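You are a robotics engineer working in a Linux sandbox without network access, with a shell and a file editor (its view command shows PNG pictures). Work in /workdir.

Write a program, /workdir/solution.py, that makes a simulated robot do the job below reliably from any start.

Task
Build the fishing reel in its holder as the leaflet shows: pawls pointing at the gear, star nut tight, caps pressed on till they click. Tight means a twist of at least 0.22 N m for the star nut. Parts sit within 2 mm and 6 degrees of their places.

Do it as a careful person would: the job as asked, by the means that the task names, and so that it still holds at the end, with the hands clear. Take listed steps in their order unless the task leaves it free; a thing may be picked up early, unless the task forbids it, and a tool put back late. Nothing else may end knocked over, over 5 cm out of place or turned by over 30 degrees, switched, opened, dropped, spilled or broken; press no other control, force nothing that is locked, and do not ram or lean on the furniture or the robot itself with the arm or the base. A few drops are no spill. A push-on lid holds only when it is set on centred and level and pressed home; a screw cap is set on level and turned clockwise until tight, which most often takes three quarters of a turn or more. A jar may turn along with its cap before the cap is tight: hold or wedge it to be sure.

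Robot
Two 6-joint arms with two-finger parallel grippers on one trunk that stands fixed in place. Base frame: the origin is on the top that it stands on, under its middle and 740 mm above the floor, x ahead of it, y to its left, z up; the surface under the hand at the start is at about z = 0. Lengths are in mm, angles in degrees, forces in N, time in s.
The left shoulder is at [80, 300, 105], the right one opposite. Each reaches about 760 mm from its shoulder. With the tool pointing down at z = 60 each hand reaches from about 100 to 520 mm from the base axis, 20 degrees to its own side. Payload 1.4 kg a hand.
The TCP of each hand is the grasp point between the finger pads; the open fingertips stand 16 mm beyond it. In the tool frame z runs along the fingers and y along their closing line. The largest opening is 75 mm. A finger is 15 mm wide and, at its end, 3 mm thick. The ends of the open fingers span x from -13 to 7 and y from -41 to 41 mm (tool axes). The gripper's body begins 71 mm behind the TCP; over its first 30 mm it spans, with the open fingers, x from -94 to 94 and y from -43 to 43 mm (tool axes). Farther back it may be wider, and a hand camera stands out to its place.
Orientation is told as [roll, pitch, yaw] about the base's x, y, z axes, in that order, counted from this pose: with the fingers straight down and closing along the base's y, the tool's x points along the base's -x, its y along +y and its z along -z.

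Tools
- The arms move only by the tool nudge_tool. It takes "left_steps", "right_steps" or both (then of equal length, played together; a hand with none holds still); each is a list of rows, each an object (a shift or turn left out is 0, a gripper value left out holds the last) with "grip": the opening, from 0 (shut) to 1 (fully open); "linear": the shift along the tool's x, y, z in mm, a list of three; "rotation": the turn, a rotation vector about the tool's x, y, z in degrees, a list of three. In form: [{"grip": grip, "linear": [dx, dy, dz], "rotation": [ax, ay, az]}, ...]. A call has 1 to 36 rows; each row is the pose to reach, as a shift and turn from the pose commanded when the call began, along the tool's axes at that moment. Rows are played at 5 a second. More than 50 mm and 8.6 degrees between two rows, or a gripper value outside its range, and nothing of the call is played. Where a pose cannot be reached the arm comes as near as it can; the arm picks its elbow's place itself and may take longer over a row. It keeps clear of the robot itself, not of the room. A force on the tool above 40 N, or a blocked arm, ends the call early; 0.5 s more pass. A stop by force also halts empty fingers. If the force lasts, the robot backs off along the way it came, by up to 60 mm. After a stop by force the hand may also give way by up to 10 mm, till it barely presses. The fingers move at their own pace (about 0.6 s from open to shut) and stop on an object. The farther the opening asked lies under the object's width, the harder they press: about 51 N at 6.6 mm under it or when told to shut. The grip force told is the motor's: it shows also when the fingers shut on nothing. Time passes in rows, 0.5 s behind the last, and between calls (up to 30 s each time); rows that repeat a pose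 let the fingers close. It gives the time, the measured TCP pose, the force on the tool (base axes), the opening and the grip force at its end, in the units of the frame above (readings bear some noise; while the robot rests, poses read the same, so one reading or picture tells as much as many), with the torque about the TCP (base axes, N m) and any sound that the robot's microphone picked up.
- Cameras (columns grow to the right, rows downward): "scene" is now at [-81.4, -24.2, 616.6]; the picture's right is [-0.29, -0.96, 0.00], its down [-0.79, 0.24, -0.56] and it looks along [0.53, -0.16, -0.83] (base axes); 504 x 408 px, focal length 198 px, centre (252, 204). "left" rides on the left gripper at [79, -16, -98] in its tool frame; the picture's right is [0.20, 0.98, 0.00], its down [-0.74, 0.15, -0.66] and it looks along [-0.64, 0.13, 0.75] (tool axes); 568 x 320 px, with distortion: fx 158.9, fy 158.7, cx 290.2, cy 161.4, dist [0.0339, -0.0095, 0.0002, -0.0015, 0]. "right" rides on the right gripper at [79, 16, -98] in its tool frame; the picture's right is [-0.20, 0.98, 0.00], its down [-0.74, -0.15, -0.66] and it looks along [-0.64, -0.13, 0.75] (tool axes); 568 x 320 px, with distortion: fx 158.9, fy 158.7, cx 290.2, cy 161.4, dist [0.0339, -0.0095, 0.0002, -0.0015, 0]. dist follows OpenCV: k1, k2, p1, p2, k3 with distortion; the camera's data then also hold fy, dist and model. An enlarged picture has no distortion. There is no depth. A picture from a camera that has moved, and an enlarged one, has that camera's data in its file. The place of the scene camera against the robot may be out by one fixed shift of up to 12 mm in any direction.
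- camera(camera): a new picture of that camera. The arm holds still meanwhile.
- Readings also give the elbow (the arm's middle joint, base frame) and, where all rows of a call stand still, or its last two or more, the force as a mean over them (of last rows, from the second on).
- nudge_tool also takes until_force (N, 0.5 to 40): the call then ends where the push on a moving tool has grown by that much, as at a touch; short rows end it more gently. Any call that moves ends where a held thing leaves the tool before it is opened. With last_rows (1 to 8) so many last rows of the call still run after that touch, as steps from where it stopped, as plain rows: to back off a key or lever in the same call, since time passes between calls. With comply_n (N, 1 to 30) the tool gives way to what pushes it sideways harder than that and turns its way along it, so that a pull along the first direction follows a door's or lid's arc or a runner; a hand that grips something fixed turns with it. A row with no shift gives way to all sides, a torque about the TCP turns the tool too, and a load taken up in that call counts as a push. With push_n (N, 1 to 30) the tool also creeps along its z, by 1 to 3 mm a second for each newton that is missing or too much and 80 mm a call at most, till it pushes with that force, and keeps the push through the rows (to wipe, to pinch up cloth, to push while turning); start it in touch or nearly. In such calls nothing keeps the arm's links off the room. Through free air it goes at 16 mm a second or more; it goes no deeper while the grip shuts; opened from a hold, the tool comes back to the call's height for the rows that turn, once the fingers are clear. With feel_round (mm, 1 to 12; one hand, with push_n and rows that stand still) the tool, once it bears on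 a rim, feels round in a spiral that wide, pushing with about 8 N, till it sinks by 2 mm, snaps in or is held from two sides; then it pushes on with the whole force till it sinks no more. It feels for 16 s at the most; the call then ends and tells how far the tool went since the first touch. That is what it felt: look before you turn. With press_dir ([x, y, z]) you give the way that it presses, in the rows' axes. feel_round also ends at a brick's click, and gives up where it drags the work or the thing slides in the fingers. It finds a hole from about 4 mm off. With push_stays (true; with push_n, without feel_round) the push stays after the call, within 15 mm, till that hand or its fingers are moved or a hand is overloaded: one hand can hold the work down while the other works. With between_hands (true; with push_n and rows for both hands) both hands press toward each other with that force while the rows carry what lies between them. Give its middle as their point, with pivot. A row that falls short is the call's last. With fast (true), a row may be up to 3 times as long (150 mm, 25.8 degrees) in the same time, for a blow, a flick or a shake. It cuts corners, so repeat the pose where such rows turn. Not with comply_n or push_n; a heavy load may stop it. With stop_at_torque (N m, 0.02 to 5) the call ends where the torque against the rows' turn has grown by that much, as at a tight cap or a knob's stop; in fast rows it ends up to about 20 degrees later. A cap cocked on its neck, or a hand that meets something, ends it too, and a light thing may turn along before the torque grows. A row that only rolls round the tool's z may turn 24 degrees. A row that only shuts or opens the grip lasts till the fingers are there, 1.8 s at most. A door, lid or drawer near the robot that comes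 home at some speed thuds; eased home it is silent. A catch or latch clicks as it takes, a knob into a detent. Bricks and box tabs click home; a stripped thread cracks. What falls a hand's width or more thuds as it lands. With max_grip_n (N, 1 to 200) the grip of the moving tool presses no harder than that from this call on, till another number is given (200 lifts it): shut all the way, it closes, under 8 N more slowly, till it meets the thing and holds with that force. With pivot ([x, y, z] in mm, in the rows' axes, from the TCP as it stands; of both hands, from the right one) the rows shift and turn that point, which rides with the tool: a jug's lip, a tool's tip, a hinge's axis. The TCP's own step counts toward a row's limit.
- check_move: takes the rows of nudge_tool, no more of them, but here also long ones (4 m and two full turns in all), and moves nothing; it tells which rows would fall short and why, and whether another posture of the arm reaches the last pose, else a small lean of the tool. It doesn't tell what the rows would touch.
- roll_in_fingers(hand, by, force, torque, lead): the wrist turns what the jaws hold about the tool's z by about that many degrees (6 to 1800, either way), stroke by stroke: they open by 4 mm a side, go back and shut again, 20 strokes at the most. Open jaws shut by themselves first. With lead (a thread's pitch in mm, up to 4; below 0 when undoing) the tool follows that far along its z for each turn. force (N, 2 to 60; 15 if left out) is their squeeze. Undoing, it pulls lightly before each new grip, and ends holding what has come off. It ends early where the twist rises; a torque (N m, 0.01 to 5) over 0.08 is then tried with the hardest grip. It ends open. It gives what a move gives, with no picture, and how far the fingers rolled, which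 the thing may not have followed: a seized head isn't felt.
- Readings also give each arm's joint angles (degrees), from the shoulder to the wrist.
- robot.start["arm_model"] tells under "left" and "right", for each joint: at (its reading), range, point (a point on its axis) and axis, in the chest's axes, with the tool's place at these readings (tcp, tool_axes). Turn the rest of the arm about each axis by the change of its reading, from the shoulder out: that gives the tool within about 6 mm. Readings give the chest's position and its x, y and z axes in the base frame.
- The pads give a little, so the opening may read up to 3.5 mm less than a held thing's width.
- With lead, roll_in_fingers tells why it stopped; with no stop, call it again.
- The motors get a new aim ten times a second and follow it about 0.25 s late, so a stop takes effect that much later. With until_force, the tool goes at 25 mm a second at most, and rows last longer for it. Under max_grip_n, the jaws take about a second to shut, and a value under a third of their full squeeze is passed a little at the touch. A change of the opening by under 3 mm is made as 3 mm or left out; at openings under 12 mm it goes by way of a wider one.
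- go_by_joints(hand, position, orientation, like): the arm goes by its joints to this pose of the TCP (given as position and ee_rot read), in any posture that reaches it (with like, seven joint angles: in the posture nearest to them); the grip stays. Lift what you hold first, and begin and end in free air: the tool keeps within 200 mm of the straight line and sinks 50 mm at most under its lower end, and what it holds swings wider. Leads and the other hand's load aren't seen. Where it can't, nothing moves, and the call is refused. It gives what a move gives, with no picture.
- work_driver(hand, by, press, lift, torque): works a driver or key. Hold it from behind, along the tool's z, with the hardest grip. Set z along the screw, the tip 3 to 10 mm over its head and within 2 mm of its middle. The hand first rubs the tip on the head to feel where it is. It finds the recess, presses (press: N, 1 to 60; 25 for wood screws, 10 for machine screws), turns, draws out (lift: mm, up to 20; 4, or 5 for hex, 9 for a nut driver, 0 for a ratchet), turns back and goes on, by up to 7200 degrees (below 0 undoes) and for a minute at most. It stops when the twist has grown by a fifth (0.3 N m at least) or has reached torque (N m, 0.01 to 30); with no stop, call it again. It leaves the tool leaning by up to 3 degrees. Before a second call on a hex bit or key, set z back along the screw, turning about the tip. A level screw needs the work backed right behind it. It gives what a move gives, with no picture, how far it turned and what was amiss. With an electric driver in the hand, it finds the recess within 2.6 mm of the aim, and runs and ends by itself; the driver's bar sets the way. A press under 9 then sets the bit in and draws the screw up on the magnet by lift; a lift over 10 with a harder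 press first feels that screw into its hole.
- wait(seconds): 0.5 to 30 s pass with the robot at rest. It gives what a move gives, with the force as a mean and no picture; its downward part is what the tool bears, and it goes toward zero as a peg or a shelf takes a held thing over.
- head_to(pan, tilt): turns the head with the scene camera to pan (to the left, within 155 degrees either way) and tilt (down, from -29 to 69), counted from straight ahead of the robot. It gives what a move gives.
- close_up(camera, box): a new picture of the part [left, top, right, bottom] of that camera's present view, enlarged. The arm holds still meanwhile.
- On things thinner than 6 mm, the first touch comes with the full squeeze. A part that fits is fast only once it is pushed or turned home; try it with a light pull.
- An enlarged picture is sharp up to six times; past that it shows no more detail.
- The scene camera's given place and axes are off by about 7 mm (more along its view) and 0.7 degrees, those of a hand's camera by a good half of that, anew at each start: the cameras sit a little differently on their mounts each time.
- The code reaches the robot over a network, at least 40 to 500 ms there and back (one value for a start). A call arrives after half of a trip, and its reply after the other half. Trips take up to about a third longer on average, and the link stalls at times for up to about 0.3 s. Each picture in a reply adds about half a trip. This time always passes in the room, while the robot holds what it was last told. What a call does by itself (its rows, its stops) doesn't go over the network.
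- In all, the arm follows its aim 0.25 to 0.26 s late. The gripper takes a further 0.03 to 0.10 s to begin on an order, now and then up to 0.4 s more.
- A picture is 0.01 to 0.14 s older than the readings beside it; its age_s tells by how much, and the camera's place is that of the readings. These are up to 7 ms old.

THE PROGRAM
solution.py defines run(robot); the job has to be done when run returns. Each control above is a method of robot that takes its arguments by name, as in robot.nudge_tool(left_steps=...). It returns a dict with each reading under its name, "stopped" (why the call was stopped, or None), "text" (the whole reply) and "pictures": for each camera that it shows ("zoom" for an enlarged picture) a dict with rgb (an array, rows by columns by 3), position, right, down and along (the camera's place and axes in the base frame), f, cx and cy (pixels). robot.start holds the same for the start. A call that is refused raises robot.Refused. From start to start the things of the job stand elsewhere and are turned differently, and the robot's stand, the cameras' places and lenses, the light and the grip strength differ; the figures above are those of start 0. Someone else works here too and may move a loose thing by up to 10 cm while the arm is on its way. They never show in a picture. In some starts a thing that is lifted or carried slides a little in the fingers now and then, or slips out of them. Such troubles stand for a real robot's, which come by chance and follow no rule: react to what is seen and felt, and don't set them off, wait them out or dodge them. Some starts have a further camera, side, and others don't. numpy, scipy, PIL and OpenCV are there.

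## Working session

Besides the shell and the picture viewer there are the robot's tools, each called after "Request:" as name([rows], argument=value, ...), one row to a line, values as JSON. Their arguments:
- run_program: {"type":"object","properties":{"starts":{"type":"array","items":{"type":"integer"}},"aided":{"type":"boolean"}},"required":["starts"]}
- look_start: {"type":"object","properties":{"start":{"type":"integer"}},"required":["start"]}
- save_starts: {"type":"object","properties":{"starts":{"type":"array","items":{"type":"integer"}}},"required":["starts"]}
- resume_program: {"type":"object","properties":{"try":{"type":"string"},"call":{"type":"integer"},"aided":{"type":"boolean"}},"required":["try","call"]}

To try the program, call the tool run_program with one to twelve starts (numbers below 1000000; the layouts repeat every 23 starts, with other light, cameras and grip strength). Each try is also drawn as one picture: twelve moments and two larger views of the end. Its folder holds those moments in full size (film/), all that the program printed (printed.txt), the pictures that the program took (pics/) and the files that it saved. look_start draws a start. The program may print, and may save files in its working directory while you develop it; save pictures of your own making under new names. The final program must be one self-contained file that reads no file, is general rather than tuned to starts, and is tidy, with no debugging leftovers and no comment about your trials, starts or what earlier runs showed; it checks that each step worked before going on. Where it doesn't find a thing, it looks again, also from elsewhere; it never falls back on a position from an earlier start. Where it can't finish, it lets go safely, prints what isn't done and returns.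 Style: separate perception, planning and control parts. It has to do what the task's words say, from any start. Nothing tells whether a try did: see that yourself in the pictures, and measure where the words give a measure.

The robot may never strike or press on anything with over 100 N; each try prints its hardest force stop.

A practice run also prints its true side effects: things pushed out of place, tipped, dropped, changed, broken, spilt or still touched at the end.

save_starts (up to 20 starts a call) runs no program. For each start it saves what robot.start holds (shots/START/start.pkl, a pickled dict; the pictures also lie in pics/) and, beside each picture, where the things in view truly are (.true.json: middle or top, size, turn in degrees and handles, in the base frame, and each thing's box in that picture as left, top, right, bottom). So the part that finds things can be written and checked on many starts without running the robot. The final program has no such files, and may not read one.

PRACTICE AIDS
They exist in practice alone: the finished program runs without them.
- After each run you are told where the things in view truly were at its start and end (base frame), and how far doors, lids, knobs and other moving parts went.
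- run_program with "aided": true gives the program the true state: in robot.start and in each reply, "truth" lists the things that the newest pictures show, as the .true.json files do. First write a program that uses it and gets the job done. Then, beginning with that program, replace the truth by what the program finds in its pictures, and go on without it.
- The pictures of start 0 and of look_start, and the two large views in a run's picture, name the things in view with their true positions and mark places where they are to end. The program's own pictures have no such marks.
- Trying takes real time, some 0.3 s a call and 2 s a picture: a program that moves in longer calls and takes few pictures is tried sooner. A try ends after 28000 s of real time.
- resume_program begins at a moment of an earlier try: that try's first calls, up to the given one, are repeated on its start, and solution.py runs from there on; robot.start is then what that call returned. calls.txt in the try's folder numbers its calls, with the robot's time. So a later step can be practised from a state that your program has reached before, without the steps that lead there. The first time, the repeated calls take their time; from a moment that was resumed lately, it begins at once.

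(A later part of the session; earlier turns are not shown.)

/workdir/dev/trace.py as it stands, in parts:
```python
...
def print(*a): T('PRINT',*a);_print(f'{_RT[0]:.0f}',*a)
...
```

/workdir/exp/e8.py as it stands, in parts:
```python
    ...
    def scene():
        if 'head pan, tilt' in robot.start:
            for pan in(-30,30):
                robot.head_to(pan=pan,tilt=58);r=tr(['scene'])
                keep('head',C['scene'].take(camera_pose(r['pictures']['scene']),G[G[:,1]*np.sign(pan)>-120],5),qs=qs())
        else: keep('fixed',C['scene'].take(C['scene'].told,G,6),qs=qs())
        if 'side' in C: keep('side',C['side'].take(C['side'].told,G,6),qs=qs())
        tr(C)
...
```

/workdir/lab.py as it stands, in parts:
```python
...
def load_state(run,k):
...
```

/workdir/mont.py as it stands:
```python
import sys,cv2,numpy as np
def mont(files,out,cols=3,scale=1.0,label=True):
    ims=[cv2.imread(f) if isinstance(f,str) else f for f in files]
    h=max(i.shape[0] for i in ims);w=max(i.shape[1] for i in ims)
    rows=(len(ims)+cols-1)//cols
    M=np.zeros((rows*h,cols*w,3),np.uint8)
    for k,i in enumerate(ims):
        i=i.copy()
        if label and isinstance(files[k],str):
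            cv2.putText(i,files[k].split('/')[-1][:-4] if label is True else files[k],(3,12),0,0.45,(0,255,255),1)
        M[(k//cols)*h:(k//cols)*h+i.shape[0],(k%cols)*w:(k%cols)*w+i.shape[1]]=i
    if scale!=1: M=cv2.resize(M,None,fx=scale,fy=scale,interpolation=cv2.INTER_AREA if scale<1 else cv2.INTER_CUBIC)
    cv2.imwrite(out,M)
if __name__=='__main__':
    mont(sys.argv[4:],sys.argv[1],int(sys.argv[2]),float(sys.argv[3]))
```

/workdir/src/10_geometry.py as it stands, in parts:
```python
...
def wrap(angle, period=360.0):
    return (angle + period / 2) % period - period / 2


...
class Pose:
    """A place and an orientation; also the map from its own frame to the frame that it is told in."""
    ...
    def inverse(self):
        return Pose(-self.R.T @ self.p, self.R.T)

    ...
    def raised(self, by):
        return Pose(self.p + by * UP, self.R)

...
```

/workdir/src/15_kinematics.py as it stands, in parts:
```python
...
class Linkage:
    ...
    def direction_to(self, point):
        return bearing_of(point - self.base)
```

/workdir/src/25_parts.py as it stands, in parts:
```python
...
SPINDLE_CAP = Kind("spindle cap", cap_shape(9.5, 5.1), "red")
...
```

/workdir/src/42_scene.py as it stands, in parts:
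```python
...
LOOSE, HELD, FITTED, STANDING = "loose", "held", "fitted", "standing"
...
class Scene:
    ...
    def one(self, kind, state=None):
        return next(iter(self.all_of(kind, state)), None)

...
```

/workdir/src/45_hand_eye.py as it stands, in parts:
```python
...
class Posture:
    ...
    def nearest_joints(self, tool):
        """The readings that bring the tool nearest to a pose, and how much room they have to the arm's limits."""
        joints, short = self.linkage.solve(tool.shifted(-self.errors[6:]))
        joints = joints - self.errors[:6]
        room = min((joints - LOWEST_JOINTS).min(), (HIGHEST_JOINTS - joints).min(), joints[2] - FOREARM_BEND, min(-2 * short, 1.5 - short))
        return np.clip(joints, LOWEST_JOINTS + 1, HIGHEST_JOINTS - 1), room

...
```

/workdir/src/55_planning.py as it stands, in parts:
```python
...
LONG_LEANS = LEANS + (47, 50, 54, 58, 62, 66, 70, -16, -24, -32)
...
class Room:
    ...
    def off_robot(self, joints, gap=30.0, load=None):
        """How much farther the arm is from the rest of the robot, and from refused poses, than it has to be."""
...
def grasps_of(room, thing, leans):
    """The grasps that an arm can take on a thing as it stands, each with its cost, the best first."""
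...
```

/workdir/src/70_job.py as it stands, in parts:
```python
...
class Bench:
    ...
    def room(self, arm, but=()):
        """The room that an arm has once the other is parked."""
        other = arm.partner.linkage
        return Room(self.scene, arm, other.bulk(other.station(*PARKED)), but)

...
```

```bash
cd /workdir && sed -n 97,120p lab.py; grep -n "def links" -A22 src/15_kinematics.py; cat > t103.py <<'E'
from lab import *
b=load_state('038_start76',11);t=b.scene.one(SPINDLE_CAP,LOOSE)
for arm,p in ((b.arms[1],(84.4,-191.3,0)),(b.arms[1],(83.3,-184,0)),(b.arms[0],(90,-176,0))):
    t.pose=Pose(np.array(p,float),t.pose.R);room=b.room(arm);print(arm.side,p,arm.posture.errors)
    for c,g in grasps_of(room,t,LONG_LEANS)[:14]:
        tool=t.pose@g.part.inverse();q,r=arm.posture.nearest_joints(tool);q2=arm.posture.nearest_joints(tool.raised(21))[0]
        print(' ',round(c,1),'way',int(wrap(g.way+t.pose.yaw-arm.linkage.direction_to(t.pose.p))),'lean',g.lean,'apart',round(room.off_robot(q)),round(room.off_robot(q2)),'jroom',round(r),q.round())
E
python3 t103.py
```

```text
def load_state(run,k):
    st=pickle.load(open(glob.glob(f'/workdir/runs/{run}/state{k}.pkl')[0],'rb'));b=Builder(FakeRobot());K=allkinds()
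    for nm,p,R,state,m,u in st['things']:
        t=Thing(K[nm],Pose(p,R),{K[a]:v for a,v in m.items()},u);t.state=state;b.scene.things.append(t)
    b.scene.bare,b.scene.foreign,b.scene.searched=st['maps'];b.scene.map_clutter()
    for a,x in zip(b.arms,st['arms']):
        a.aim,a.trail,a.posture.errors,a.posture.covariance=x[:4];a.posture.read=a.aim.copy();a.eye.mount=Pose(*x[4:6])
    return b
37:    def links(self, q):
38-        """The arm from the shoulder to the back of the hand, as rods."""
39-        shoulder, elbow, pitch, wrist, tool = self.chain(q)
40-        bend = elbow + 60 * rot_z(q[0]) @ rot_y(q[1] + q[2] - 90)[:, 2]
41-        return [Capsule(shoulder, elbow, 44), Capsule(elbow, bend, 50), Capsule(bend, pitch, 38),
42-                Capsule(pitch, wrist, 44), Capsule(wrist, wrist + 40 * tool.axis, 46)]
43-
44-    def bulk(self, q):
45-        """The whole arm, from its foot to its fingertips, as rods."""
46-        tool = self.tool(q)
47-        hand = [Capsule(tool((-50, 0, -85)), tool((70, 0, -100)), 52), Capsule(tool((0, 0, -50)), tool.p, 42)]
48-        return [Capsule(flat(self.base), self.base, 42)] + self.links(q) + hand
49-
50-    def station(self, direction, reach, height, lean):
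51-        """Joint angles for a pose that is told from the arm's foot, and mirrored for the right arm."""
52-        direction *= self.sign
53-        return self.solve(Pose(flat(self.base) + reach * heading(direction) + height * UP, tool_axes(direction, lean)))[0]
54-
55-    def tool(self, q):
56-        return self.chain(q)[4]
57-
58-    def solve(self, pose):
59-        """Joint angles for a pose, and by how much the arm is too short for it."""
right (84.4, -191.3, 0) [-0.04 -0.04 -0.06 -2.43  1.65  0.79 -9.79 -5.15  1.91]
  4.6 way -62 lean -24 apart 23 19 jroom 24 [ 45.   1. 139.  64.  10.  27.]
  4.8 way -62 lean -32 apart 25 25 jroom 21 [ 43.  10. 135.  67.  12.  23.]
  5.2 way -47 lean -8 apart 7 11 jroom 29 [ 58. -13. 144.  59.   2.  27.]
  5.4 way -62 lean -16 apart 13 10 jroom 27 [ 48.  -7. 142.  61.   7.  31.]
  5.6 way -47 lean -16 apart 10 13 jroom 26 [ 55.  -4. 140.  62.   5.  23.]
  5.8 way -47 lean -24 apart 13 15 jroom 23 [ 52.   4. 136.  65.   7.  20.]
  5.9 way -47 lean 3 apart 0 -1 jroom 26 [ 64. -26. 149.  57.  -3.  33.]
  6.1 way -62 lean -8 apart 4 2 jroom 29 [ 53. -16. 146.  59.   3.  37.]
  6.1 way -77 lean -32 apart 19 14 jroom 24 [ 34.   6. 140.  64.  16.  29.]
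  6.2 way 57 lean -16 apart 8 10 jroom 27 [100.  -8. 143.  61. -11. -35.]
  6.2 way -47 lean -32 apart 15 16 jroom 20 [ 51.  13. 131.  68.   9.  17.]
  6.4 way 57 lean -8 apart 3 2 jroom 29 [ 95. -17. 146.  59.  -7. -41.]
  6.7 way -77 lean -24 apart 10 7 jroom 26 [ 38.  -3. 143.  62.  13.  34.]
  6.8 way 72 lean -24 apart 10 9 jroom 26 [111.  -4. 144.  62. -17. -38.]
right (83.3, -184, 0) [-0.04 -0.04 -0.06 -2.43  1.65  0.79 -9.79 -5.15  1.91]
  3.8 way -63 lean -24 apart 27 24 jroom 25 [ 47.   2. 138.  63.  11.  29.]
  4.0 way -63 lean -32 apart 31 31 jroom 22 [ 44.  11. 134.  66.  13.  24.]
  4.2 way -48 lean -8 apart 13 17 jroom 29 [ 59. -12. 143.  59.   2.  28.]
  4.6 way -48 lean -16 apart 16 19 jroom 27 [ 56.  -3. 139.  61.   5.  24.]
  4.6 way -63 lean -16 apart 18 16 jroom 27 [ 50.  -6. 141.  61.   7.  33.]
  4.8 way -48 lean -24 apart 20 21 jroom 23 [ 54.   5. 134.  65.   8.  21.]
  4.9 way -48 lean 3 apart 6 4 jroom 27 [ 66. -24. 148.  56.  -3.  35.]
  5.2 way -63 lean -8 apart 9 8 jroom 29 [ 54. -15. 145.  59.   3.  38.]
  5.2 way 56 lean -8 apart 10 9 jroom 29 [ 95. -15. 145.  59.  -7. -40.]
  5.3 way -48 lean -32 apart 21 21 jroom 19 [ 52.  14. 130.  69.  10.  18.]
  5.4 way -78 lean -32 apart 23 19 jroom 24 [ 36.   6. 139.  64.  17.  31.]
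  5.7 way 56 lean -16 apart 11 13 jroom 27 [100.  -7. 142.  61. -11. -35.]
  5.7 way 71 lean -24 apart 17 16 jroom 26 [110.  -2. 142.  62. -17. -38.]
  5.9 way -78 lean -24 apart 15 13 jroom 26 [ 40.  -2. 142.  62.  13.  36.]
left (90, -176, 0) [ 0.13  1.03 -1.02  1.99  0.86 -3.42  1.94  1.59  1.76]
  2.4 way 71 lean 10 apart 21 19 jroom 19 [-85.  50.  55.  69.   9. -67.]
  2.4 way 86 lean 10 apart 23 21 jroom 16 [-85.  50.  55.  72.   9. -82.]
  2.4 way 86 lean 3 apart 24 24 jroom 16 [-83.  51.  54.  72.   2. -79.]
  2.4 way -3 lean 38 apart 34 34 jroom 62 [-86.  24. 106.  10.  -3.   7.]
  2.5 way 71 lean 3 apart 23 21 jroom 14 [-83.  54.  49.  74.   2. -64.]
  2.8 way 56 lean 10 apart 17 16 jroom 21 [-86.  50.  56.  67.   7. -52.]
  2.8 way 101 lean 3 apart 24 24 jroom 17 [-83.  49.  59.  71.   2. -94.]
  2.8 way -18 lean 38 apart 35 35 jroom 65 [-83.  25. 104.  13. -14.  21.]
  3.0 way 86 lean -8 apart 28 28 jroom 14 [-79.  54.  51.  74.  -9. -75.]
  3.0 way -3 lean 44 apart 46 46 jroom 61 [-86.  21. 114.  -1.  -4.   6.]
  3.0 way 11 lean 38 apart 28 27 jroom 59 [-89.  24. 105.  11.   8.  -8.]
  3.0 way 71 lean 17 apart 22 20 jroom 23 [-88.  47.  61.  65.  15. -69.]
  3.2 way 11 lean 44 apart 30 31 jroom 58 [-90.  21. 113.   0.   9.  -7.]
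  3.2 way -3 lean 47 apart 42 48 jroom 57 [-86.  20. 118.  -6.  -4.   6.]
```

```bash
cd /workdir && wc -l src/*.py && cat mk.sh && ls exp snaps | head -80
```

```text
    17 src/00_head.py
   122 src/10_geometry.py
    89 src/15_kinematics.py
   292 src/20_solids.py
   223 src/25_parts.py
   275 src/30_vision.py
    43 src/35_cameras.py
   292 src/40_finding.py
   165 src/42_scene.py
   230 src/45_hand_eye.py
   428 src/55_planning.py
   265 src/60_control.py
   726 src/70_job.py
  3167 total
#!/bin/bash
# mk.sh [exp files...] : build solution.py from src + extras
cd /workdir; cat src/*.py "$@" > solution.py; python3 -c "compile(open('solution.py').read(),'s','exec')"; wc -l solution.py
exp:
body.py
drop.py
e1.py
e10.py
e11.py
e12.py
e13.py
e2.py
e3.py
e4.py
e5.py
e6.py
e7.py
e8.py
e9.py
far.py
grid.py
inject.py
probe.py
survey.py
tip.py

snaps:
030559_plan.tgz
030600_draft1.tgz
030720_ctx5a.tgz
030930_ctx6a.tgz
030941_ctx7a.tgz
031104_ctx8a.tgz
031201_ctx9a.tgz
031308_ctx9b.tgz
031311_ctx10a.tgz
031435_ctx11a.tgz
032134_ctx12a.tgz
032341_ctx13a.tgz
040030_ctx14a.tgz
040243_ctx14b.tgz
```

```bash
cd /workdir && cat src/55_planning.py
```

```text
# ======================================================================================================
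# Planning: how each part is held, where it goes, and how the arm gets there
# ======================================================================================================

PARKED, ASIDE = (100, 300, 215, 26), (0, 200, 205, 26)
OFF_MAST, OFF_SHOULDER, OFF_OTHER_ARM = 10.0, 14.0, 26.0
CRAMPED_REACH, SHORTEST_STROKE_REACH, EASY_REACH = 200.0, 450.0, 640.0
UPRIGHT_LEANS = (10, 17, 3, 24, -8)
LEANS = UPRIGHT_LEANS + (31, 38, 44)
LONG_LEANS = LEANS + (47, 50, 54, 58, 62, 66, 70, -16, -24, -32)
RIGHTING_LEANS = (-34, -28, -22, 35, 41, 47)
DRAWN = (PAWL, GEAR, BEARING, PRESSURE_PLATE, SLEEVE, NUT, SPINDLE_CAP, HANDLE, HANDLE_CAP)
SLANT_LOOKS = (35, 75), (55, 110), (85, 145), (130, 150), (190, 170), (260, 200)
STEEP_LOOKS = (-35, 55), (-45, 85), (-10, 60), (20, 75)
ALL_WAYS = tuple(range(0, 360, 15))


class Hold:
    """A way to hold a kind: the hand's directions in the part's frame, the part's width between the fingers,
    the height of the fingertips' lowest corner on it, and the height of what they can touch first, if anything."""

    def __init__(self, ways, width, height=0.0, floor=0.0, force=200.0):
        self.ways, self.width, self.height, self.floor, self.force = ways, width, height, floor, force

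    def clearance(self, kind):
        """How far above its grip the hand is clear of the part."""
        return kind.shape.height - self.height + 10

    def tool(self, way, lean):
        """The tool's pose in the part's frame."""
        axes = tool_axes(way, lean)
        tips = 0.06 * lean * heading(way) + (self.height + 6.4 * abs(math.sin(math.radians(lean)))) * UP
        return Pose(tips - FINGERTIP * axes[:, 2], axes)


HOLDS = {
    PLATE: [Hold(ALL_WAYS, 12, 45, None), Hold(ALL_WAYS, 12, 60, None)],
    PAWL: [Hold(tuple(half + k for half in (0, 180) for k in (-24, -12, 0, 12, 24)), 14.8, 3.0)],
    GEAR: [Hold(tuple(11.25 + 22.5 * k for k in range(16)), 36.3)],
    BEARING: [Hold(ALL_WAYS, 24, 0.8)],
    SPOOL: [Hold(ALL_WAYS, 35.8, 23.65, 23.65)],
    WASHER: [Hold(ALL_WAYS, 34, -2.0, None, 12.0), Hold(ALL_WAYS, 34, force=12.0)],
    PRESSURE_PLATE: [Hold(ALL_WAYS, 34)],
    SLEEVE: [Hold(ALL_WAYS, 20)],
    NUT: [Hold(tuple(range(30, 360, 60)), 44, 1.5)],
    SPINDLE_CAP: [Hold(ALL_WAYS, 19, 1.5)],
    HANDLE: [Hold(ALL_WAYS, 18, 9, None), Hold(ALL_WAYS, 18, 16, None)],
    HANDLE_CAP: [Hold(ALL_WAYS, 16, 1.5)],
    GUARD: [Hold((0, 180), 11.8, 28, None), Hold((90, 270), 45.6, 30, None)],
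    LYING_GUARD: [Hold((0, 180), 45.6, 1.5)],
    UPENDED_GUARD: [Hold((0, 180), 50, 28, None)],
    LYING_PAWL: [Hold((0, 180), 16.5)],
    **{kind: [Hold((0, 180), kind.shape.height, kind.shape.height / 2 - 6)] for kind in LYING_ROUNDS},
    **{kind: [Hold(ALL_WAYS, 2 * kind.shape.radius, 3.0)] for kind in UPENDED_CAPS},
}
SPANNER_HOLD = Hold(tuple(range(0, 360, 60)), 38, -1.5)
PRESSING_GAPS = {PLATE: 0, PAWL: 10, GEAR: 17, BEARING: 16, SPOOL: 28, WASHER: 20, PRESSURE_PLATE: 20, SLEEVE: 15.5,
                 SPINDLE_CAP: 0, HANDLE: 11.5, HANDLE_CAP: 0, GUARD: 0}


class Seat:
    """A part's place on another thing. The part goes straight down onto it from the entry height,
    and may be let go up to the drop above it. A firm seat is a push fit."""

    def __init__(self, kind, base, x, y, z, entry, yaw=0.0, drop=0.0, firm=False):
        self.kind, self.base, self.pose = kind, base, Pose.upright(x, y, z, yaw)
        self.rise, self.drop, self.firm = entry - z, drop, firm


SEATS = [
    Seat(PLATE, HOLDER, 0, 0, HOLDER_TOP, 30),
    Seat(PAWL, PLATE, PAWL_PIN, 0, 5.8, PAWL_PIN_TOP, 180, drop=2),
    Seat(PAWL, PLATE, -PAWL_PIN, 0, 5.8, PAWL_PIN_TOP, drop=2),
    Seat(GEAR, PLATE, 0, 0, 7.0, SPINDLE_TOP, drop=24),
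    Seat(BEARING, PLATE, 0, 0, 16.0, SPINDLE_TOP, drop=12, firm=True),
    Seat(SPOOL, PLATE, 0, 0, 18.0, SPINDLE_TOP, 20),
    Seat(BEARING, PLATE, 0, 0, 46.0, SPINDLE_TOP, drop=12, firm=True),
    Seat(WASHER, PLATE, 0, 0, 54.0, SPINDLE_TOP, drop=7),
    Seat(PRESSURE_PLATE, PLATE, 0, 0, 57.0, SPINDLE_TOP, drop=3),
    Seat(SLEEVE, PLATE, 0, 0, 65.0, SPINDLE_TOP, drop=3),
    Seat(NUT, PLATE, 0, 0, 77.0, SPINDLE_TOP),
    Seat(SPINDLE_CAP, PLATE, 0, 0, 90.3, SPINDLE_TOP, firm=True),
    Seat(HANDLE, SPOOL, HANDLE_PIN, 0, 23.65, HANDLE_PIN_TOP, drop=3),
    Seat(HANDLE, SPOOL, -HANDLE_PIN, 0, 23.65, HANDLE_PIN_TOP, drop=3),
    Seat(HANDLE_CAP, SPOOL, HANDLE_PIN, 0, 49.0, HANDLE_PIN_TOP, firm=True),
    Seat(HANDLE_CAP, SPOOL, -HANDLE_PIN, 0, 49.0, HANDLE_PIN_TOP, firm=True),
    Seat(GUARD, PLATE, 0, GUARD_PINS, 4.6, GUARD_PIN_TOP),
]
STEPS = SEATS[:5] + SEATS[1:3] + SEATS[5:]  # the pawls are checked once more before the spool hides them
CLICKING = (SPINDLE_CAP, HANDLE_CAP)


class Grasp:
    """A hold with one direction and lean: the part's pose in the tool's frame, and the room on each side of it."""

    def __init__(self, hold, way, lean, spare=6.0):
        self.hold, self.way, self.lean, self.spare = hold, way, lean, spare
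        self.part = hold.tool(way, lean).inverse()

    @property
    def opening(self):
        return self.hold.width + 2 * self.spare


class Room:
    """The free room for one arm, among the things of the scene, the robot's mast and the rods of its other arm."""

    def __init__(self, scene, arm, other_arm, but=()):
        self.arm, self.posture = arm, arm.posture
        shapes = [thing.placed for thing in scene.things if thing.state != HELD and thing not in but]
        self.points = np.concatenate([pose(shape.cloud) for shape, pose in shapes] + [scene.clutter] + FEET.solids[0].cloud(6.0))
        self.tree = cKDTree(self.points)
        self.rods = [(MAST.solids[0], OFF_MAST)] + [(other_arm[0], OFF_SHOULDER)]
        self.rods += [(rod, OFF_OTHER_ARM) for rod in other_arm[1:]]

    def around_hand(self, tool, gap, above=-FAR, load=None):
        """The distance from the hand, and from its load, to the nearest point above some height."""
        points = self.points[self.tree.query_ball_point(tool((-10, 0, -45)), 150)]
        points = points[points[:, 2] > above]
        back = np.concatenate([camera_shape(self.posture.linkage.sign).corners, hand_shape(round(gap)).corners])
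        least = tool(back[back[:, 2] < -45])[:, 2].min()
        if len(points):
            local = tool.inverse()(points)
            shapes = [(hand_shape(round(gap)), local), (camera_shape(self.posture.linkage.sign), local)]
            shapes += [(load[0], load[1].inverse()(local))] if load else []
            least = min([least] + [shape.distances(inner).min() for shape, inner in shapes])
        return float(least)

    def around_arm(self, joints):
        rods = self.posture.linkage.links(joints + self.posture.errors[:6])
        least = min(min(rod.a[2], rod.b[2]) - rod.radius for rod in rods)
        for rod in rods:
            near = self.tree.query_ball_point((rod.a + rod.b) / 2, norm(rod.b - rod.a) / 2 + rod.radius + 20)
            least = min([least] + ([rod.distances(self.points[near]).min()] if near else []))
        return float(least)

    def off_robot(self, joints, gap=30.0, load=None):
        """How much farther the arm is from the rest of the robot, and from refused poses, than it has to be."""
        linkage = self.posture.linkage
        links, tool = linkage.links(joints), linkage.tool(joints)
        hand = tool(hand_points(linkage.sign, 10 * round(gap / 10)))
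        if load:
            hand = np.concatenate([hand, (tool @ load[1])(load[0].corners[::3])])
        points = np.concatenate([hand] + [link.a + shares(7) * (link.b - link.a) for link in links])
        radii = np.repeat([0.0] + [link.radius for link in links], [len(hand)] + [7] * len(links))
        gaps = [(rod.distances(points) - radii).min() - margin for rod, margin in self.rods]
        gaps += [rod.distances(hand).min() - OFF_SHOULDER for rod in (Capsule(flat(linkage.base), linkage.base, 45), links[0])]
        gaps += [norm(tool.p - pose.p) + 2 * tool.turn_to(pose) - 30 for pose in self.posture.shunned]
        return float(min(gaps))

    def admits(self, tool, gap):
        """Whether the robot allows a pose; it is asked only about those near to its body."""
        joints = self.posture.nearest_joints(tool)[0]
        return self.off_robot(joints, gap) > 60 or self.arm.may_reach(joints, gap)

    def around(self, joints, gap, load=None):
        tool = self.posture.tool_at(joints)
        lowest = min(lowest_point(hand_shape(round(gap)), tool)[2], lowest_point(load[0], tool @ load[1])[2] if load else FAR)
        return min(self.around_hand(tool, gap, load=load), self.around_arm(joints), 10 + self.off_robot(joints, gap, load), lowest)

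    def effort(self, tool, least_room=3.0):
        """How awkward a pose is for the arm; infinite where it can't be taken."""
        joints, room = self.posture.nearest_joints(tool)
        apart = self.off_robot(joints) if room >= least_room else -FAR
        if apart < -12:
            return math.inf
        crowded = max(0.0, 30 - apart) / 8 + max(0.0, -apart) / 3
        return max(0.0, 10 - room) / 4 + abs(joints[4]) / 40 + (joints[5] / 100) ** 2 + crowded

    def tightness(self, tool, gap, wanted, least):
        """How cramped it is for a hand that comes straight down to a pose; infinite where it doesn't fit."""
        room = self.around_hand(tool, gap, lowest_point(hand_shape(round(gap)), tool)[2] + wanted / 2)
        if room < least or self.around_arm(self.posture.nearest_joints(tool)[0]) < 3:
            return math.inf
        return 3 * max(0.0, wanted - room) / wanted

    def route(self, goal, gap, load=None):
        """Joint angles to pass on the way to a goal, as low as is safe, or None if no way is free."""
        start, linkage = self.posture.read, self.posture.linkage
        ends = [(self.posture.tool_at(joints), self.around(joints, gap, load)) for joints in (start, goal)]

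        def leaving(joints, height, way):
            """Straight up, and then: no more, drawn in, tucked in, or swung to the front."""
            tool = self.posture.tool_at(joints)
            lifted = tool.raised(max(0.0, height - tool.p[2]))
            inward = max(0.0, linkage.reach_to(tool.p) - 220) * heading(linkage.direction_to(tool.p))
            up = self.posture.nearest_joints(lifted)[0]
            return [joints, up, (up, self.posture.nearest_joints(lifted.shifted(-inward))[0],
                                 linkage.station(joints[0] * linkage.sign, 175, max(height, 205), 26), up * [0.6, 1, 1, 1, 1, 1])[way]]

        def spare_room(path, bar):
            worst = FAR
            for a, b in zip(path, path[1:]):
                steps = 1 + int(norm(linkage.tool(a).p - linkage.tool(b).p) / 20 + np.abs(b - a).max() / 8)
                for joints in np.linspace(a, b, steps + 1)[1:]:
                    place = self.posture.tool_at(joints).p
                    needed = min([16.0] + [room - 2 + 0.3 * norm(place - tool.p) for tool, room in ends])
                    worst = min(worst, self.around(joints, gap, load) - needed)
                    if worst < bar:
                        return worst
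            return worst

        best, most = None, -9.0
        options = itertools.product((0, 70, 100, 135, 170, 210, 260), range(4), range(4))
        for height, out, back in sorted(options, key=lambda option: max(1, *option[1:])):
            path = leaving(start, height, out) + leaving(goal, height, back)[::-1]
            room, stations = spare_room(path, most), [b for a, b in zip(path, path[1:]) if np.abs(b - a).max() > 0.01]
            if room > most and self.arm.may_pass(stations, gap):
                best, most = stations, room
            if most >= 0:
                break
        return best


def lowest_point(shape, pose):
    corners = pose(shape.corners)
    return corners[corners[:, 2].argmin()]


def grasps_of(room, thing, leans):
    """The grasps that an arm can take on a thing as it stands, each with its cost, the best first."""
    found = []
    for rank, hold in enumerate(HOLDS[thing.kind]):
        for way, lean in itertools.product(hold.ways, leans if thing.pose.p[2] + hold.height > -1 else ()):
            tool = thing.pose @ hold.tool(way, lean)
            cost = rank + abs(lean - 10) / 12 + room.effort(tool) + 0.3 * room.effort(tool.raised(hold.clearance(thing.kind)), 0.5)
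            if cost < math.inf and thing.kind.shape.distances(hold.tool(way, lean)(fingertips(hold.width + 2))).min() > -0.5:
                found.append((cost, Grasp(hold, way, lean)))
    return sorted(found, key=lambda item: item[0])


def fingertips(gap):
    return np.concatenate([piece for piece in hand_shape(round(gap)).pieces[:-2]])


def crowding(room, thing, grasp):
    """How cramped a grasp is. The fingers open less wide where that helps."""
    options = []
    for spare in (6.0, 3.5):
        cost = room.tightness(thing.pose @ grasp.part.inverse(), grasp.hold.width + 2 * spare, min(spare, 5.0), 1.5)
        options.append((cost + (6 - spare) / 2, spare))
        if cost == 0:
            break
    cost, grasp.spare = min(options)
    tools = ((thing.pose @ grasp.part.inverse()).raised(height) for height in (-3, grasp.hold.clearance(thing.kind)))
    return cost if cost < math.inf and all(room.admits(tool, grasp.opening) for tool in tools) else math.inf


def first_grasp(room, thing):
    """The best of all grasps on a thing that have room, or None."""
    return next((grasp for _, grasp in grasps_of(room, thing, LONG_LEANS) if crowding(room, thing, grasp) < math.inf), None)


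def righting_grasp(room, thing):
    """The best of the grasps that leave the hand nearly a quarter turn to raise a tipped part by, or None."""
    grasps = [(cost - abs(grasp.lean - 6.5) / 2, grasp) for cost, grasp in grasps_of(room, thing, RIGHTING_LEANS)
              if thing.kind.period < 360 or grasp.part.R[2, 0] < 0]
    grasps.sort(key=lambda item: item[0])
    return next((grasp for _, grasp in grasps if crowding(room, thing, grasp) < math.inf), None)


def raised_grasps(kind, grasp):
    """A held, tipped part as it is when the hand has pitched toward standing it up, the farthest first: kinds and grasps."""
    part = grasp.part
    if kind.period < 360:
        part = part @ Pose(R=rot_z(180 + bearing_of(part.R[2] * [1, kind.period == 0, 0])))
    for angle in range(90, 64, -4):
        raised, regrasp = kind.raised_by(angle), copy.copy(grasp)
        regrasp.part = part @ kind.inner @ raised.inner.inverse()
        yield raised, regrasp


class Setting:
    """How a held part is set down: its pose there, and how far above that the hand has to let go."""

    def __init__(self, turn, short, cost):
        self.turn, self.short, self.cost = turn, short, cost


def settings_of(room, kind, grasp, place, rise, drop, known=None, turns=None, slack=0.0):
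    """The best way to set a held part straight down on a place from some height, or None. Slack lessens the margins."""
    known = {} if known is None else known
    period = kind.period or 15
    options = []
    for turn in np.arange(0, 360, period) if turns is None else turns:
        key = (round(grasp.way + turn) % 360, grasp.lean, grasp.hold)
        if key not in known:
            tool = place @ Pose(R=rot_z(turn)) @ grasp.part.inverse()
            known[key] = (0.0, 0.5 * room.effort(tool, 3 - 2 * slack) + room.effort(tool.raised(rise + 8), 3 - 2 * slack))
            if known[key][1] < math.inf:
                shorts = np.linspace(0, drop, 1 + min(int(drop / 2), 5))
                costs = [short / 10 + max(room.tightness(tool.raised(short), grasp.hold.width + wider, 5.0, 1.5 - 1.5 * slack)
                                          for wider in (0, 7)) for short in shorts]
                known[key] = (shorts[np.argmin(costs)], known[key][1] + min(costs))
        options.append(Setting(turn, *known[key]))
    best = min(options, key=lambda setting: setting.cost)
    return best if best.cost < math.inf else None


def plan_move(room, thing, place, rise, drop, leans=LEANS, turns=None):
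    """The best grasp that lets an arm take a thing and set it on a place: cost and grasp, or None."""
    best, known = None, {}
    for cost, grasp in grasps_of(room, thing, leans):
        if best and cost + 0.5 > best[0]:
            break
        setting = settings_of(room, thing.kind, grasp, place, rise, drop, known, turns)
        if setting and (best is None or cost + setting.cost < best[0]):
            cost += setting.cost + crowding(room, thing, grasp)
            if cost < (best[0] if best else math.inf):
                best = (cost, grasp)
    return best


def plan_press(room, kind, place, rise):
    """The tool's pose with its fingertips on top of a part in its place, or None."""
    height, options = min(kind.shape.height, 36.0) if kind is SPOOL else kind.shape.height, []
    for way, lean in itertools.product(ALL_WAYS, LEANS):
        tool = place @ Hold((), 0, height).tool(way, lean).shifted(0.17 * np.sign(lean) * min(abs(lean), 24) * heading(way))
        options.append((abs(lean - 3) / 12 + room.effort(tool) + room.effort(tool.raised(rise)), tool))
    for cost, tool in sorted(options, key=lambda option: option[0]):
        if cost < math.inf and room.tightness(tool, PRESSING_GAPS[kind] + 3, 5.0, 1.5) < math.inf:
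            return tool
    return None


class Stroke:
    """A pose of the shut hand on a thing, told from the thing's foot, and the shift that draws the thing along."""

    def __init__(self, style, tool, shift):
        self.style, self.tool, self.shift = style, tool, shift

    def poses(self, thing):
        return [self.tool.shifted(thing.pose.p + share * self.shift) for share in (0, 0.5, 1)]


def plan_stroke(room, thing, farthest=45.0, failed=()):
    """How an arm can draw a far thing nearer, or one at its foot away from there; or None. The hand lies on its side,
    with the fingertips behind the thing or in its bore. Styles of stroke that have failed are put last."""
    shape, linkage, options = thing.kind.shape, room.posture.linkage, []
    tips = fingertips(0)[fingertips(0)[:, 2] > 0]
    styles = {(shape.radius + 3, 90): 0, (shape.radius + 3, 66): 1.5, (3, 66): 2, (0, 66): 3, (3, 90): 5, (-3, 90): 7}
    for turn, lean, sign, style in itertools.product((0, -12, 12, -24, 24, -36, 36), range(40, 75, 2), (1, -1), styles):
        direction = linkage.direction_to(thing.pose.p) + turn + 180 * (linkage.reach_to(thing.pose.p) < CRAMPED_REACH)
        axes = tool_axes(direction, lean, sign * style[1])
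        corners = tips @ axes.T
        lowest = corners[corners[:, 2] < corners[:, 2].min() + 0.3].mean(0)
        tool = Pose(style[0] * heading(direction) + (shape.height - 1) * UP - lowest, axes)
        cost = room.effort(tool.shifted(thing.pose.p)) + lean / 12 + styles[style] + 4 * failed.count(style)
        for share in (1, 0.5) if cost < math.inf else ():
            stroke = Stroke(style, tool, -share * farthest * heading(direction))
            ahead = thing.pose.p + stroke.shift + 8 * UP - np.outer((0, 25, 50), heading(direction - turn))
            options.append((cost + 2 / share + max(0.0, 30 + shape.radius - room.tree.query(ahead)[0].min()) / 8, stroke))
    for least, (_, stroke) in itertools.product((6.0, 1.5), sorted(options, key=lambda option: option[0])):
        load = (shape, stroke.poses(thing)[0].inverse() @ thing.pose)
        if all(room.around_hand(tool, 0, load=load) > least and room.around_arm(room.posture.nearest_joints(tool)[0]) > 3
               and room.effort(tool) < math.inf and room.admits(tool, 0) for tool in stroke.poses(thing)):
            return stroke
    return None


def free_swing(room, tool, about, gap):
    """How far the hand can turn clockwise about an upright axis."""
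    for angle in range(0, 220, 10):
        turned = tool.turned(rot_z(-angle), about)
        if room.effort(turned) + room.effort(turned.raised(12), 1.0) == math.inf or room.tightness(turned.raised(8), gap, 5.0, 1.5) == math.inf:
            return angle - 10
    return 210


def spanner_grasp(room, nut):
    """The grasp from which a hand can turn the nut farthest: that angle, and the grasp."""
    grasps = [Grasp(SPANNER_HOLD, way, 0) for way in SPANNER_HOLD.ways]
    swings = [(free_swing(room, nut.pose @ grasp.part.inverse(), nut.pose.p, 62), grasp) for grasp in grasps]
    return max(swings, key=lambda swing: swing[0])


def viewpoint(room, point, distance, hidden=lambda eye: 0.0, offsets=SLANT_LOOKS, gap=50.0):
    """Joint angles from which the hand's camera looks down on a point from about some distance, or None.

    A function tells which share of what is to be seen is hidden from a camera's place.
    """
    linkage = room.posture.linkage
    options = []
    for turn, lean, (back, height) in itertools.product((0, -25, 25, -50, 50, -80, 80, -110, 110), (5, 20, 35, 50), offsets):
        direction = linkage.direction_to(point) + turn
        tool = Pose(point - back * heading(direction) + height * UP, tool_axes(direction, lean))
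        cost = room.effort(tool) + lean / 25 + abs(math.hypot(back, height) - distance) / 30
        options.append((cost + (8 * hidden(tool(lens_of(linkage.sign))) if cost < math.inf else 0), tool))
    for cost, tool in sorted(options, key=lambda option: option[0]):
        joints = room.posture.nearest_joints(tool)[0]
        if cost == math.inf:
            break
        if min(room.around_hand(tool, gap), room.around_arm(joints), 12 + room.off_robot(joints, gap)) > 22 and room.admits(tool, gap):
            return joints
    return None


def steep_viewpoint(room, point):
    return viewpoint(room, point, 60.0, lambda eye: angle_between(eye - point, UP) / 60, STEEP_LOOKS)


def with_twins(kind, turns):
    """Some turns of a kind, with all those after which it looks the same."""
    return [turn + twin for turn in turns for twin in np.arange(0, 360, kind.period or 15)]


def free_spots(scene, thing, linkage, goal, reach=320.0, away_from=None):
    """Places on the bare table with room around them, at about some reach of an arm; the handiest first."""
    taken = ~ndimage.binary_closing(scene.bare, iterations=2) | scene.unknown
    for shape, pose in [(FEET, Pose())] + [other.placed for other in scene.things if other.state != HELD]:
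        taken |= (shape.distances(pose.inverse()(CELLS.reshape(-1, 3))) < 6).reshape(taken.shape)
    room = CELL * ndimage.distance_transform_edt(~taken) - thing.kind.shape.radius

    def distances(point):
        return np.linalg.norm(CELLS - flat(point), axis=2)

    fitter = np.array([linkage.base[0], math.copysign(linkage.base[1], goal[1]), 0])
    cost = np.maximum(np.abs(distances(linkage.base) - reach) - 70, 0) + np.maximum(distances(fitter) - 450, 0)
    cost += 3 * np.maximum(55 - room, 0) + 0.1 * distances(goal) + 3 * np.maximum(170 - CELLS[..., 0], 0)
    if away_from is not None:
        cost += 4 * np.maximum(300 - distances(away_from), 0)
    cost[room < 8] = math.inf
    spots = []
    while len(spots) < 10 and cost.min() < 600:
        spots.append(CELLS.reshape(-1, 3)[cost.argmin()])
        cost[distances(spots[-1]) < 45] = math.inf
    return spots
```

```bash
cd /workdir && cat src/60_control.py
```

```text
# ======================================================================================================
# Control: moving an arm
# ======================================================================================================

FULL_OPENING = 75.0
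USUAL_TRAIL = np.array([0.2, 0.62, 0.38, 0.3, 0.43, 0.22])
MOST_SAG = np.array([0.15, 1.0, 1.0, 1.0, 0.4, 0.3])
JOINT_STIFFNESS = np.array([80.0, 80.0, 80.0, 10.0, 10.0, 10.0])


class Trouble(Exception):
    """A step went wrong, and has to be begun again."""


class Slip(Trouble):
    """The load has left the fingers."""


def falls_short(text, count):
    """Whether a reply tells that the last of so many rows isn't reached, or that more than two aren't."""
    listed = re.search(r"(?:fall short|as far as the arm can): row (\d[\d, ]*)", text)
    rows = [int(row) for row in listed[1].split(",")] if listed else []
    return count in rows or len(rows) > 2


class Arm:
    """Moves one arm. Friction makes each joint trail its aim, so the aim is put ahead by what was seen of that."""

    def __init__(self, robot, side):
        self.robot, self.side = robot, side
        self.posture = Posture(side, robot.start)
        self.linkage = self.posture.linkage
        self.eye = HandEye(robot, self.posture)
        self.aim = self.posture.read.copy()
        self.trail = USUAL_TRAIL * [[-1], [1]]
        self.aim_known = True
        self.way_back, self.answers = [], {}
        self.push = 0.0
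        self.clicks = 0
        self.reply = robot.start
        self.load = self.grasp = self.partner = None

    @property
    def tool(self):
        return self.posture.tool

    @property
    def gap(self):
        return self.posture.gap

    @property
    def parked(self):
        return bool(np.abs(self.posture.read - self.linkage.station(*PARKED)).max() < 6)

    def note(self, reply):
        self.reply = reply
        self.posture.note(reply)
        self.clicks += any(sound in reply["text"] for sound in ("click", "snap"))
        if self.load:
            self.load.pose = self.tool @ self.grasp.part

    def rows(self, aims, opening):
        """Joint aims as rows, with turns that go on steadily past half a turn."""
        back, turn, rows = self.linkage.tool(self.aim).inverse(), np.zeros(3), []
        for step in (back @ self.linkage.tool(aim) for aim in aims):
            short = rotation_vector(step.R)
            turn = short if norm(short - turn) < 180 else short - 360 * unit(short)
            rows.append({"linear": step.p.tolist(), "rotation": turn.tolist()})
        if opening is not None:
            rows[0]["grip"] = float(np.clip(opening / FULL_OPENING, 0, 1))
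        return {self.side + "_steps": rows}

    def objection(self, stations, opening):
        """What the robot has against a way through some joint readings, if anything; nothing moves."""
        aims = [self.aim] + [joints + self.trail.mean(0) for joints in stations]
        aims = np.concatenate([np.linspace(a, b, 1 + 35 // len(stations))[1:] for a, b in zip(aims, aims[1:])] + [aims[-1:]])
        try:
            text = self.robot.check_move(**self.rows(aims, opening))["text"]
        except self.robot.Refused:
            return ""
        return text if falls_short(text, len(aims)) else ""

    def may_pass(self, stations, opening):
        return not stations or "would meet" not in self.objection(stations, opening)

    def may_reach(self, joints, opening):
        """Whether the robot lets the arm stand like this, once the other arm is parked."""
        key = (*np.round(joints / 2), self.partner.parked)
        if key not in self.answers:
            text = self.objection([joints], opening)
            self.answers[key] = "no clear posture" not in text or "other arm" in text and not self.partner.parked
        return self.answers[key]

    def play(self, aims, opening=None, **options):
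        """Plays rows of joint aims; tells whether all were played."""
        aims = np.clip(aims, LOWEST_JOINTS + 0.3, HIGHEST_JOINTS - 0.3)
        aims[:, 2] = np.maximum(aims[:, 2], FOREARM_BEND + 1)
        for batch in np.split(aims, range(36, len(aims), 36)):
            try:
                self.note(self.robot.nudge_tool(**self.rows(batch, opening), **options))
            except self.robot.Refused as refusal:
                raise Trouble(f"a move was refused: {refusal}") from None
            self.aim = batch[-1]
            refused = falls_short(self.reply["text"], len(batch))
            if refused:
                self.posture.shun(self.posture.read, aims[-1])
            stopped = refused or self.reply["stopped"]
            if stopped:
                self.lose_aim()
                self.partner.lose_aim()
            if self.load and (self.gap < self.grasp.hold.width - 6 or "left the tool" in self.reply["text"]):
                raise Slip(f"the {self.load.kind.name} slipped out of the fingers")
            if stopped:
                return False
        return True

    def follow(self, path, opening=None, free=False, push=0.0, **options):
        """Goes through joint readings, pushing down with some force by the end.

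        After a slow move through free air, it notes how far each joint trails.
        """
        self.find_aim()
        middle, half = self.trail.mean(0), (self.trail[1] - self.trail[0]) / 2
        lead, last, aims = np.clip((self.ahead - middle) / half, -1, 1), self.posture.read, []
        for joints, force in zip(path, np.linspace(self.push, push, len(path) + 1)[1:]):
            lead, last = np.clip(lead + (joints - last) / 0.06, -1, 1), joints
            aims.append(joints + middle + lead * half + self.bend(joints, force))
        self.push = push
        done = self.play(self.in_steps(aims + aims[-1:]), opening, **options)
        if done and free and not push:
            surprise = np.clip(self.ahead - middle - lead * half, -0.3, 0.3) * (np.abs(lead) > 0.99)
            middle = np.clip(middle + 0.25 * surprise, -MOST_SAG, MOST_SAG)
            half = np.clip(half + 0.2 * surprise * lead, 0.4 * USUAL_TRAIL, 2.5 * USUAL_TRAIL)
            self.trail = middle + half * [[-1], [1]]
        return done

    @property
    def ahead(self):
        """How far the aim is ahead of the joints, apart from what the load and the push need."""
        return self.aim - self.posture.read - self.bend(self.posture.read, self.push)

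    def bend(self, joints, push):
        """How far the aim has to be ahead of the joints for the hand to bear its load and push down with a force."""
        force = (self.load.kind.weight if self.load else 0.0) - push
        levers = np.degrees(self.linkage.twist(joints, self.linkage.tool(joints)((0, 0, 12)))[2]) / 1000
        return np.degrees(levers * force / JOINT_STIFFNESS)

    def in_steps(self, aims):
        """Puts in rows where two aims lie too far apart."""
        rows = [self.aim]
        for aim in aims:
            for count in itertools.count(2):
                between = np.linspace(rows[-1], aim, count)
                poses = [self.linkage.tool(joints) for joints in between]
                if all(norm(a.p - b.p) < 46 and a.turn_to(b) < 8 for a, b in zip(poses, poses[1:])):
                    break
            rows += list(between[1:])
        return np.array(rows[1:])

    def travel(self, stations, opening=None, pace=40.0):
        """Goes by the joints from station to station, slowing down at each."""
        path, last = [], self.posture.read
        self.way_back = [last, *stations][::-1]
        for station in stations:
            poses = [self.linkage.tool(joints) for joints in np.linspace(last, station, 7)]
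            rows = sum(max(norm(a.p - b.p) / pace, a.turn_to(b) / 7.0) for a, b in zip(poses, poses[1:]))
            if rows > 0.02:
                share = np.linspace(0, 1, 2 + math.ceil(1.25 * rows))[1:]
                share = share - np.sin(2 * math.pi * share) / (8 * math.pi)
                path += [last + part * (station - last) for part in share]
            last = station
        if not self.follow(path or [last], opening):
            raise Trouble("the arm was stopped on its way")

    def slide(self, tool, pace=8.0, opening=None, free=True, push=0.0):
        """Takes the tool straight to a pose, by so many mm a row."""
        start = self.tool
        count = max(1, math.ceil(max(norm(tool.p - start.p) / pace, start.turn_to(tool) / 5)))
        shares_of_way = list(np.linspace(0, 1, count + 1)[1:-1]) + [1 - 0.3 / count] * (count > 1) + [1.0]
        return self.follow([self.posture.nearest_joints(start.toward(tool, share))[0] for share in shares_of_way],
                           opening, free and pace <= 10, push)

    def swing(self, tool, about, angle, push=0.0, **options):
        """Turns the tool from a pose about an upright axis."""
        angles = np.linspace(0, angle, 1 + math.ceil(abs(angle) / 7.5))[1:]
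        path = [self.posture.nearest_joints(tool.turned(rot_z(a), about))[0] for a in angles]
        return not path or self.follow(path, push=push, **options)

    @property
    def twist(self):
        """The torque against a clockwise turn."""
        return float(self.reply[self.side + "_ft_torque"][2])

    def settle(self, tool, point=(0, 0, FINGERTIP), within=0.45, tries=4):
        """Goes to a pose again and again, till a point of the tool lies right above or at its place; tells if it got near."""
        for attempt in range(tries + 2):
            miss = tool(point) - self.tool(point)
            near = norm(miss[:2]) < within + 2.5
            if near and (attempt >= tries or norm(miss[:2]) < within and abs(miss[2]) < max(within, 1.2)
                         and self.tool.turn_to(tool) < max(within, 0.8)):
                return True
            if attempt == tries:
                self.lose_aim()
            self.slide(tool)
        return norm(flat(tool(point) - self.tool(point))) < within + 2.5

    def lower(self, tool, step=9.0):
        """Sinks to a pose by short steps; tells whether nothing held the hand or its load up."""
        for _ in range(30):
            height = max(self.tool.p[2] - tool.p[2] - step, 0.0)
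            self.slide(tool.raised(height), 5.0, free=False)
            if self.tool.p[2] - tool.p[2] - height > (3.5 if height == 0 else 0.6 * step):
                return False
            if height == 0:
                return True
        return False

    def touch_down(self, tool, beyond=8.0):
        """Sinks through a pose till the hand or its load is held up; tells whether it was."""
        for depth in np.arange(2.5, beyond + 0.1, 2.0):
            if not self.slide(tool.raised(-depth), 4.0, free=False):
                break
            if self.tool.p[2] - (tool.p[2] - depth) > 1.7:
                return True
        return False

    def press(self, tool, firmest, beyond=3.0):
        """Goes down the line through a pose, pushing the harder the less it sinks, till it sinks no more or there is a click."""
        push, clicks = 0.0, self.clicks
        for _ in range(40):
            before = self.tool.p[2]
            if not self.slide(tool.raised(before - 6 - tool.p[2]), 3.0, free=False, push=push) or self.clicks > clicks:
                return
            sunk, off = before - self.tool.p[2], self.tool.p - tool.p
            if sunk < 0.4 and push >= firmest or off[2] < -beyond or norm(off[:2]) > 7:
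                return
            push = min(push + max(5 - sunk, 0.0), firmest)

    def relax(self):
        """Aims the joints at where they are."""
        self.push = 0.0
        self.play(self.in_steps(list(np.linspace(self.aim, self.posture.read + self.trail.mean(0), 3)[1:])))

    def open(self, opening):
        self.play(np.array([self.aim] * 2), opening)

    def close(self, force):
        self.play(np.array([self.aim] * 3), 0.0, max_grip_n=force)

    def lose_aim(self):
        self.aim, self.aim_known, self.push = self.posture.read.copy(), False, 0.0

    def find_aim(self):
        """After a stop the aim is not known exactly; an absolute move to where the hand is sets it anew."""
        if not self.aim_known:
            aim = self.linkage.tool(self.aim)
            axes = aim.R @ TOOL_DOWN
            angles = [bearing_of((axes[2, 2], axes[2, 1])), -math.degrees(math.asin(axes[2, 0])), bearing_of(axes[:, 0])]
            try:
                self.note(self.robot.go_by_joints(hand=self.side, position=aim.p.tolist(), orientation=angles,
                                                  like=list(self.reply[self.side + "_joint angles"])))
                self.aim_known = True
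            except self.robot.Refused:
                pass
```

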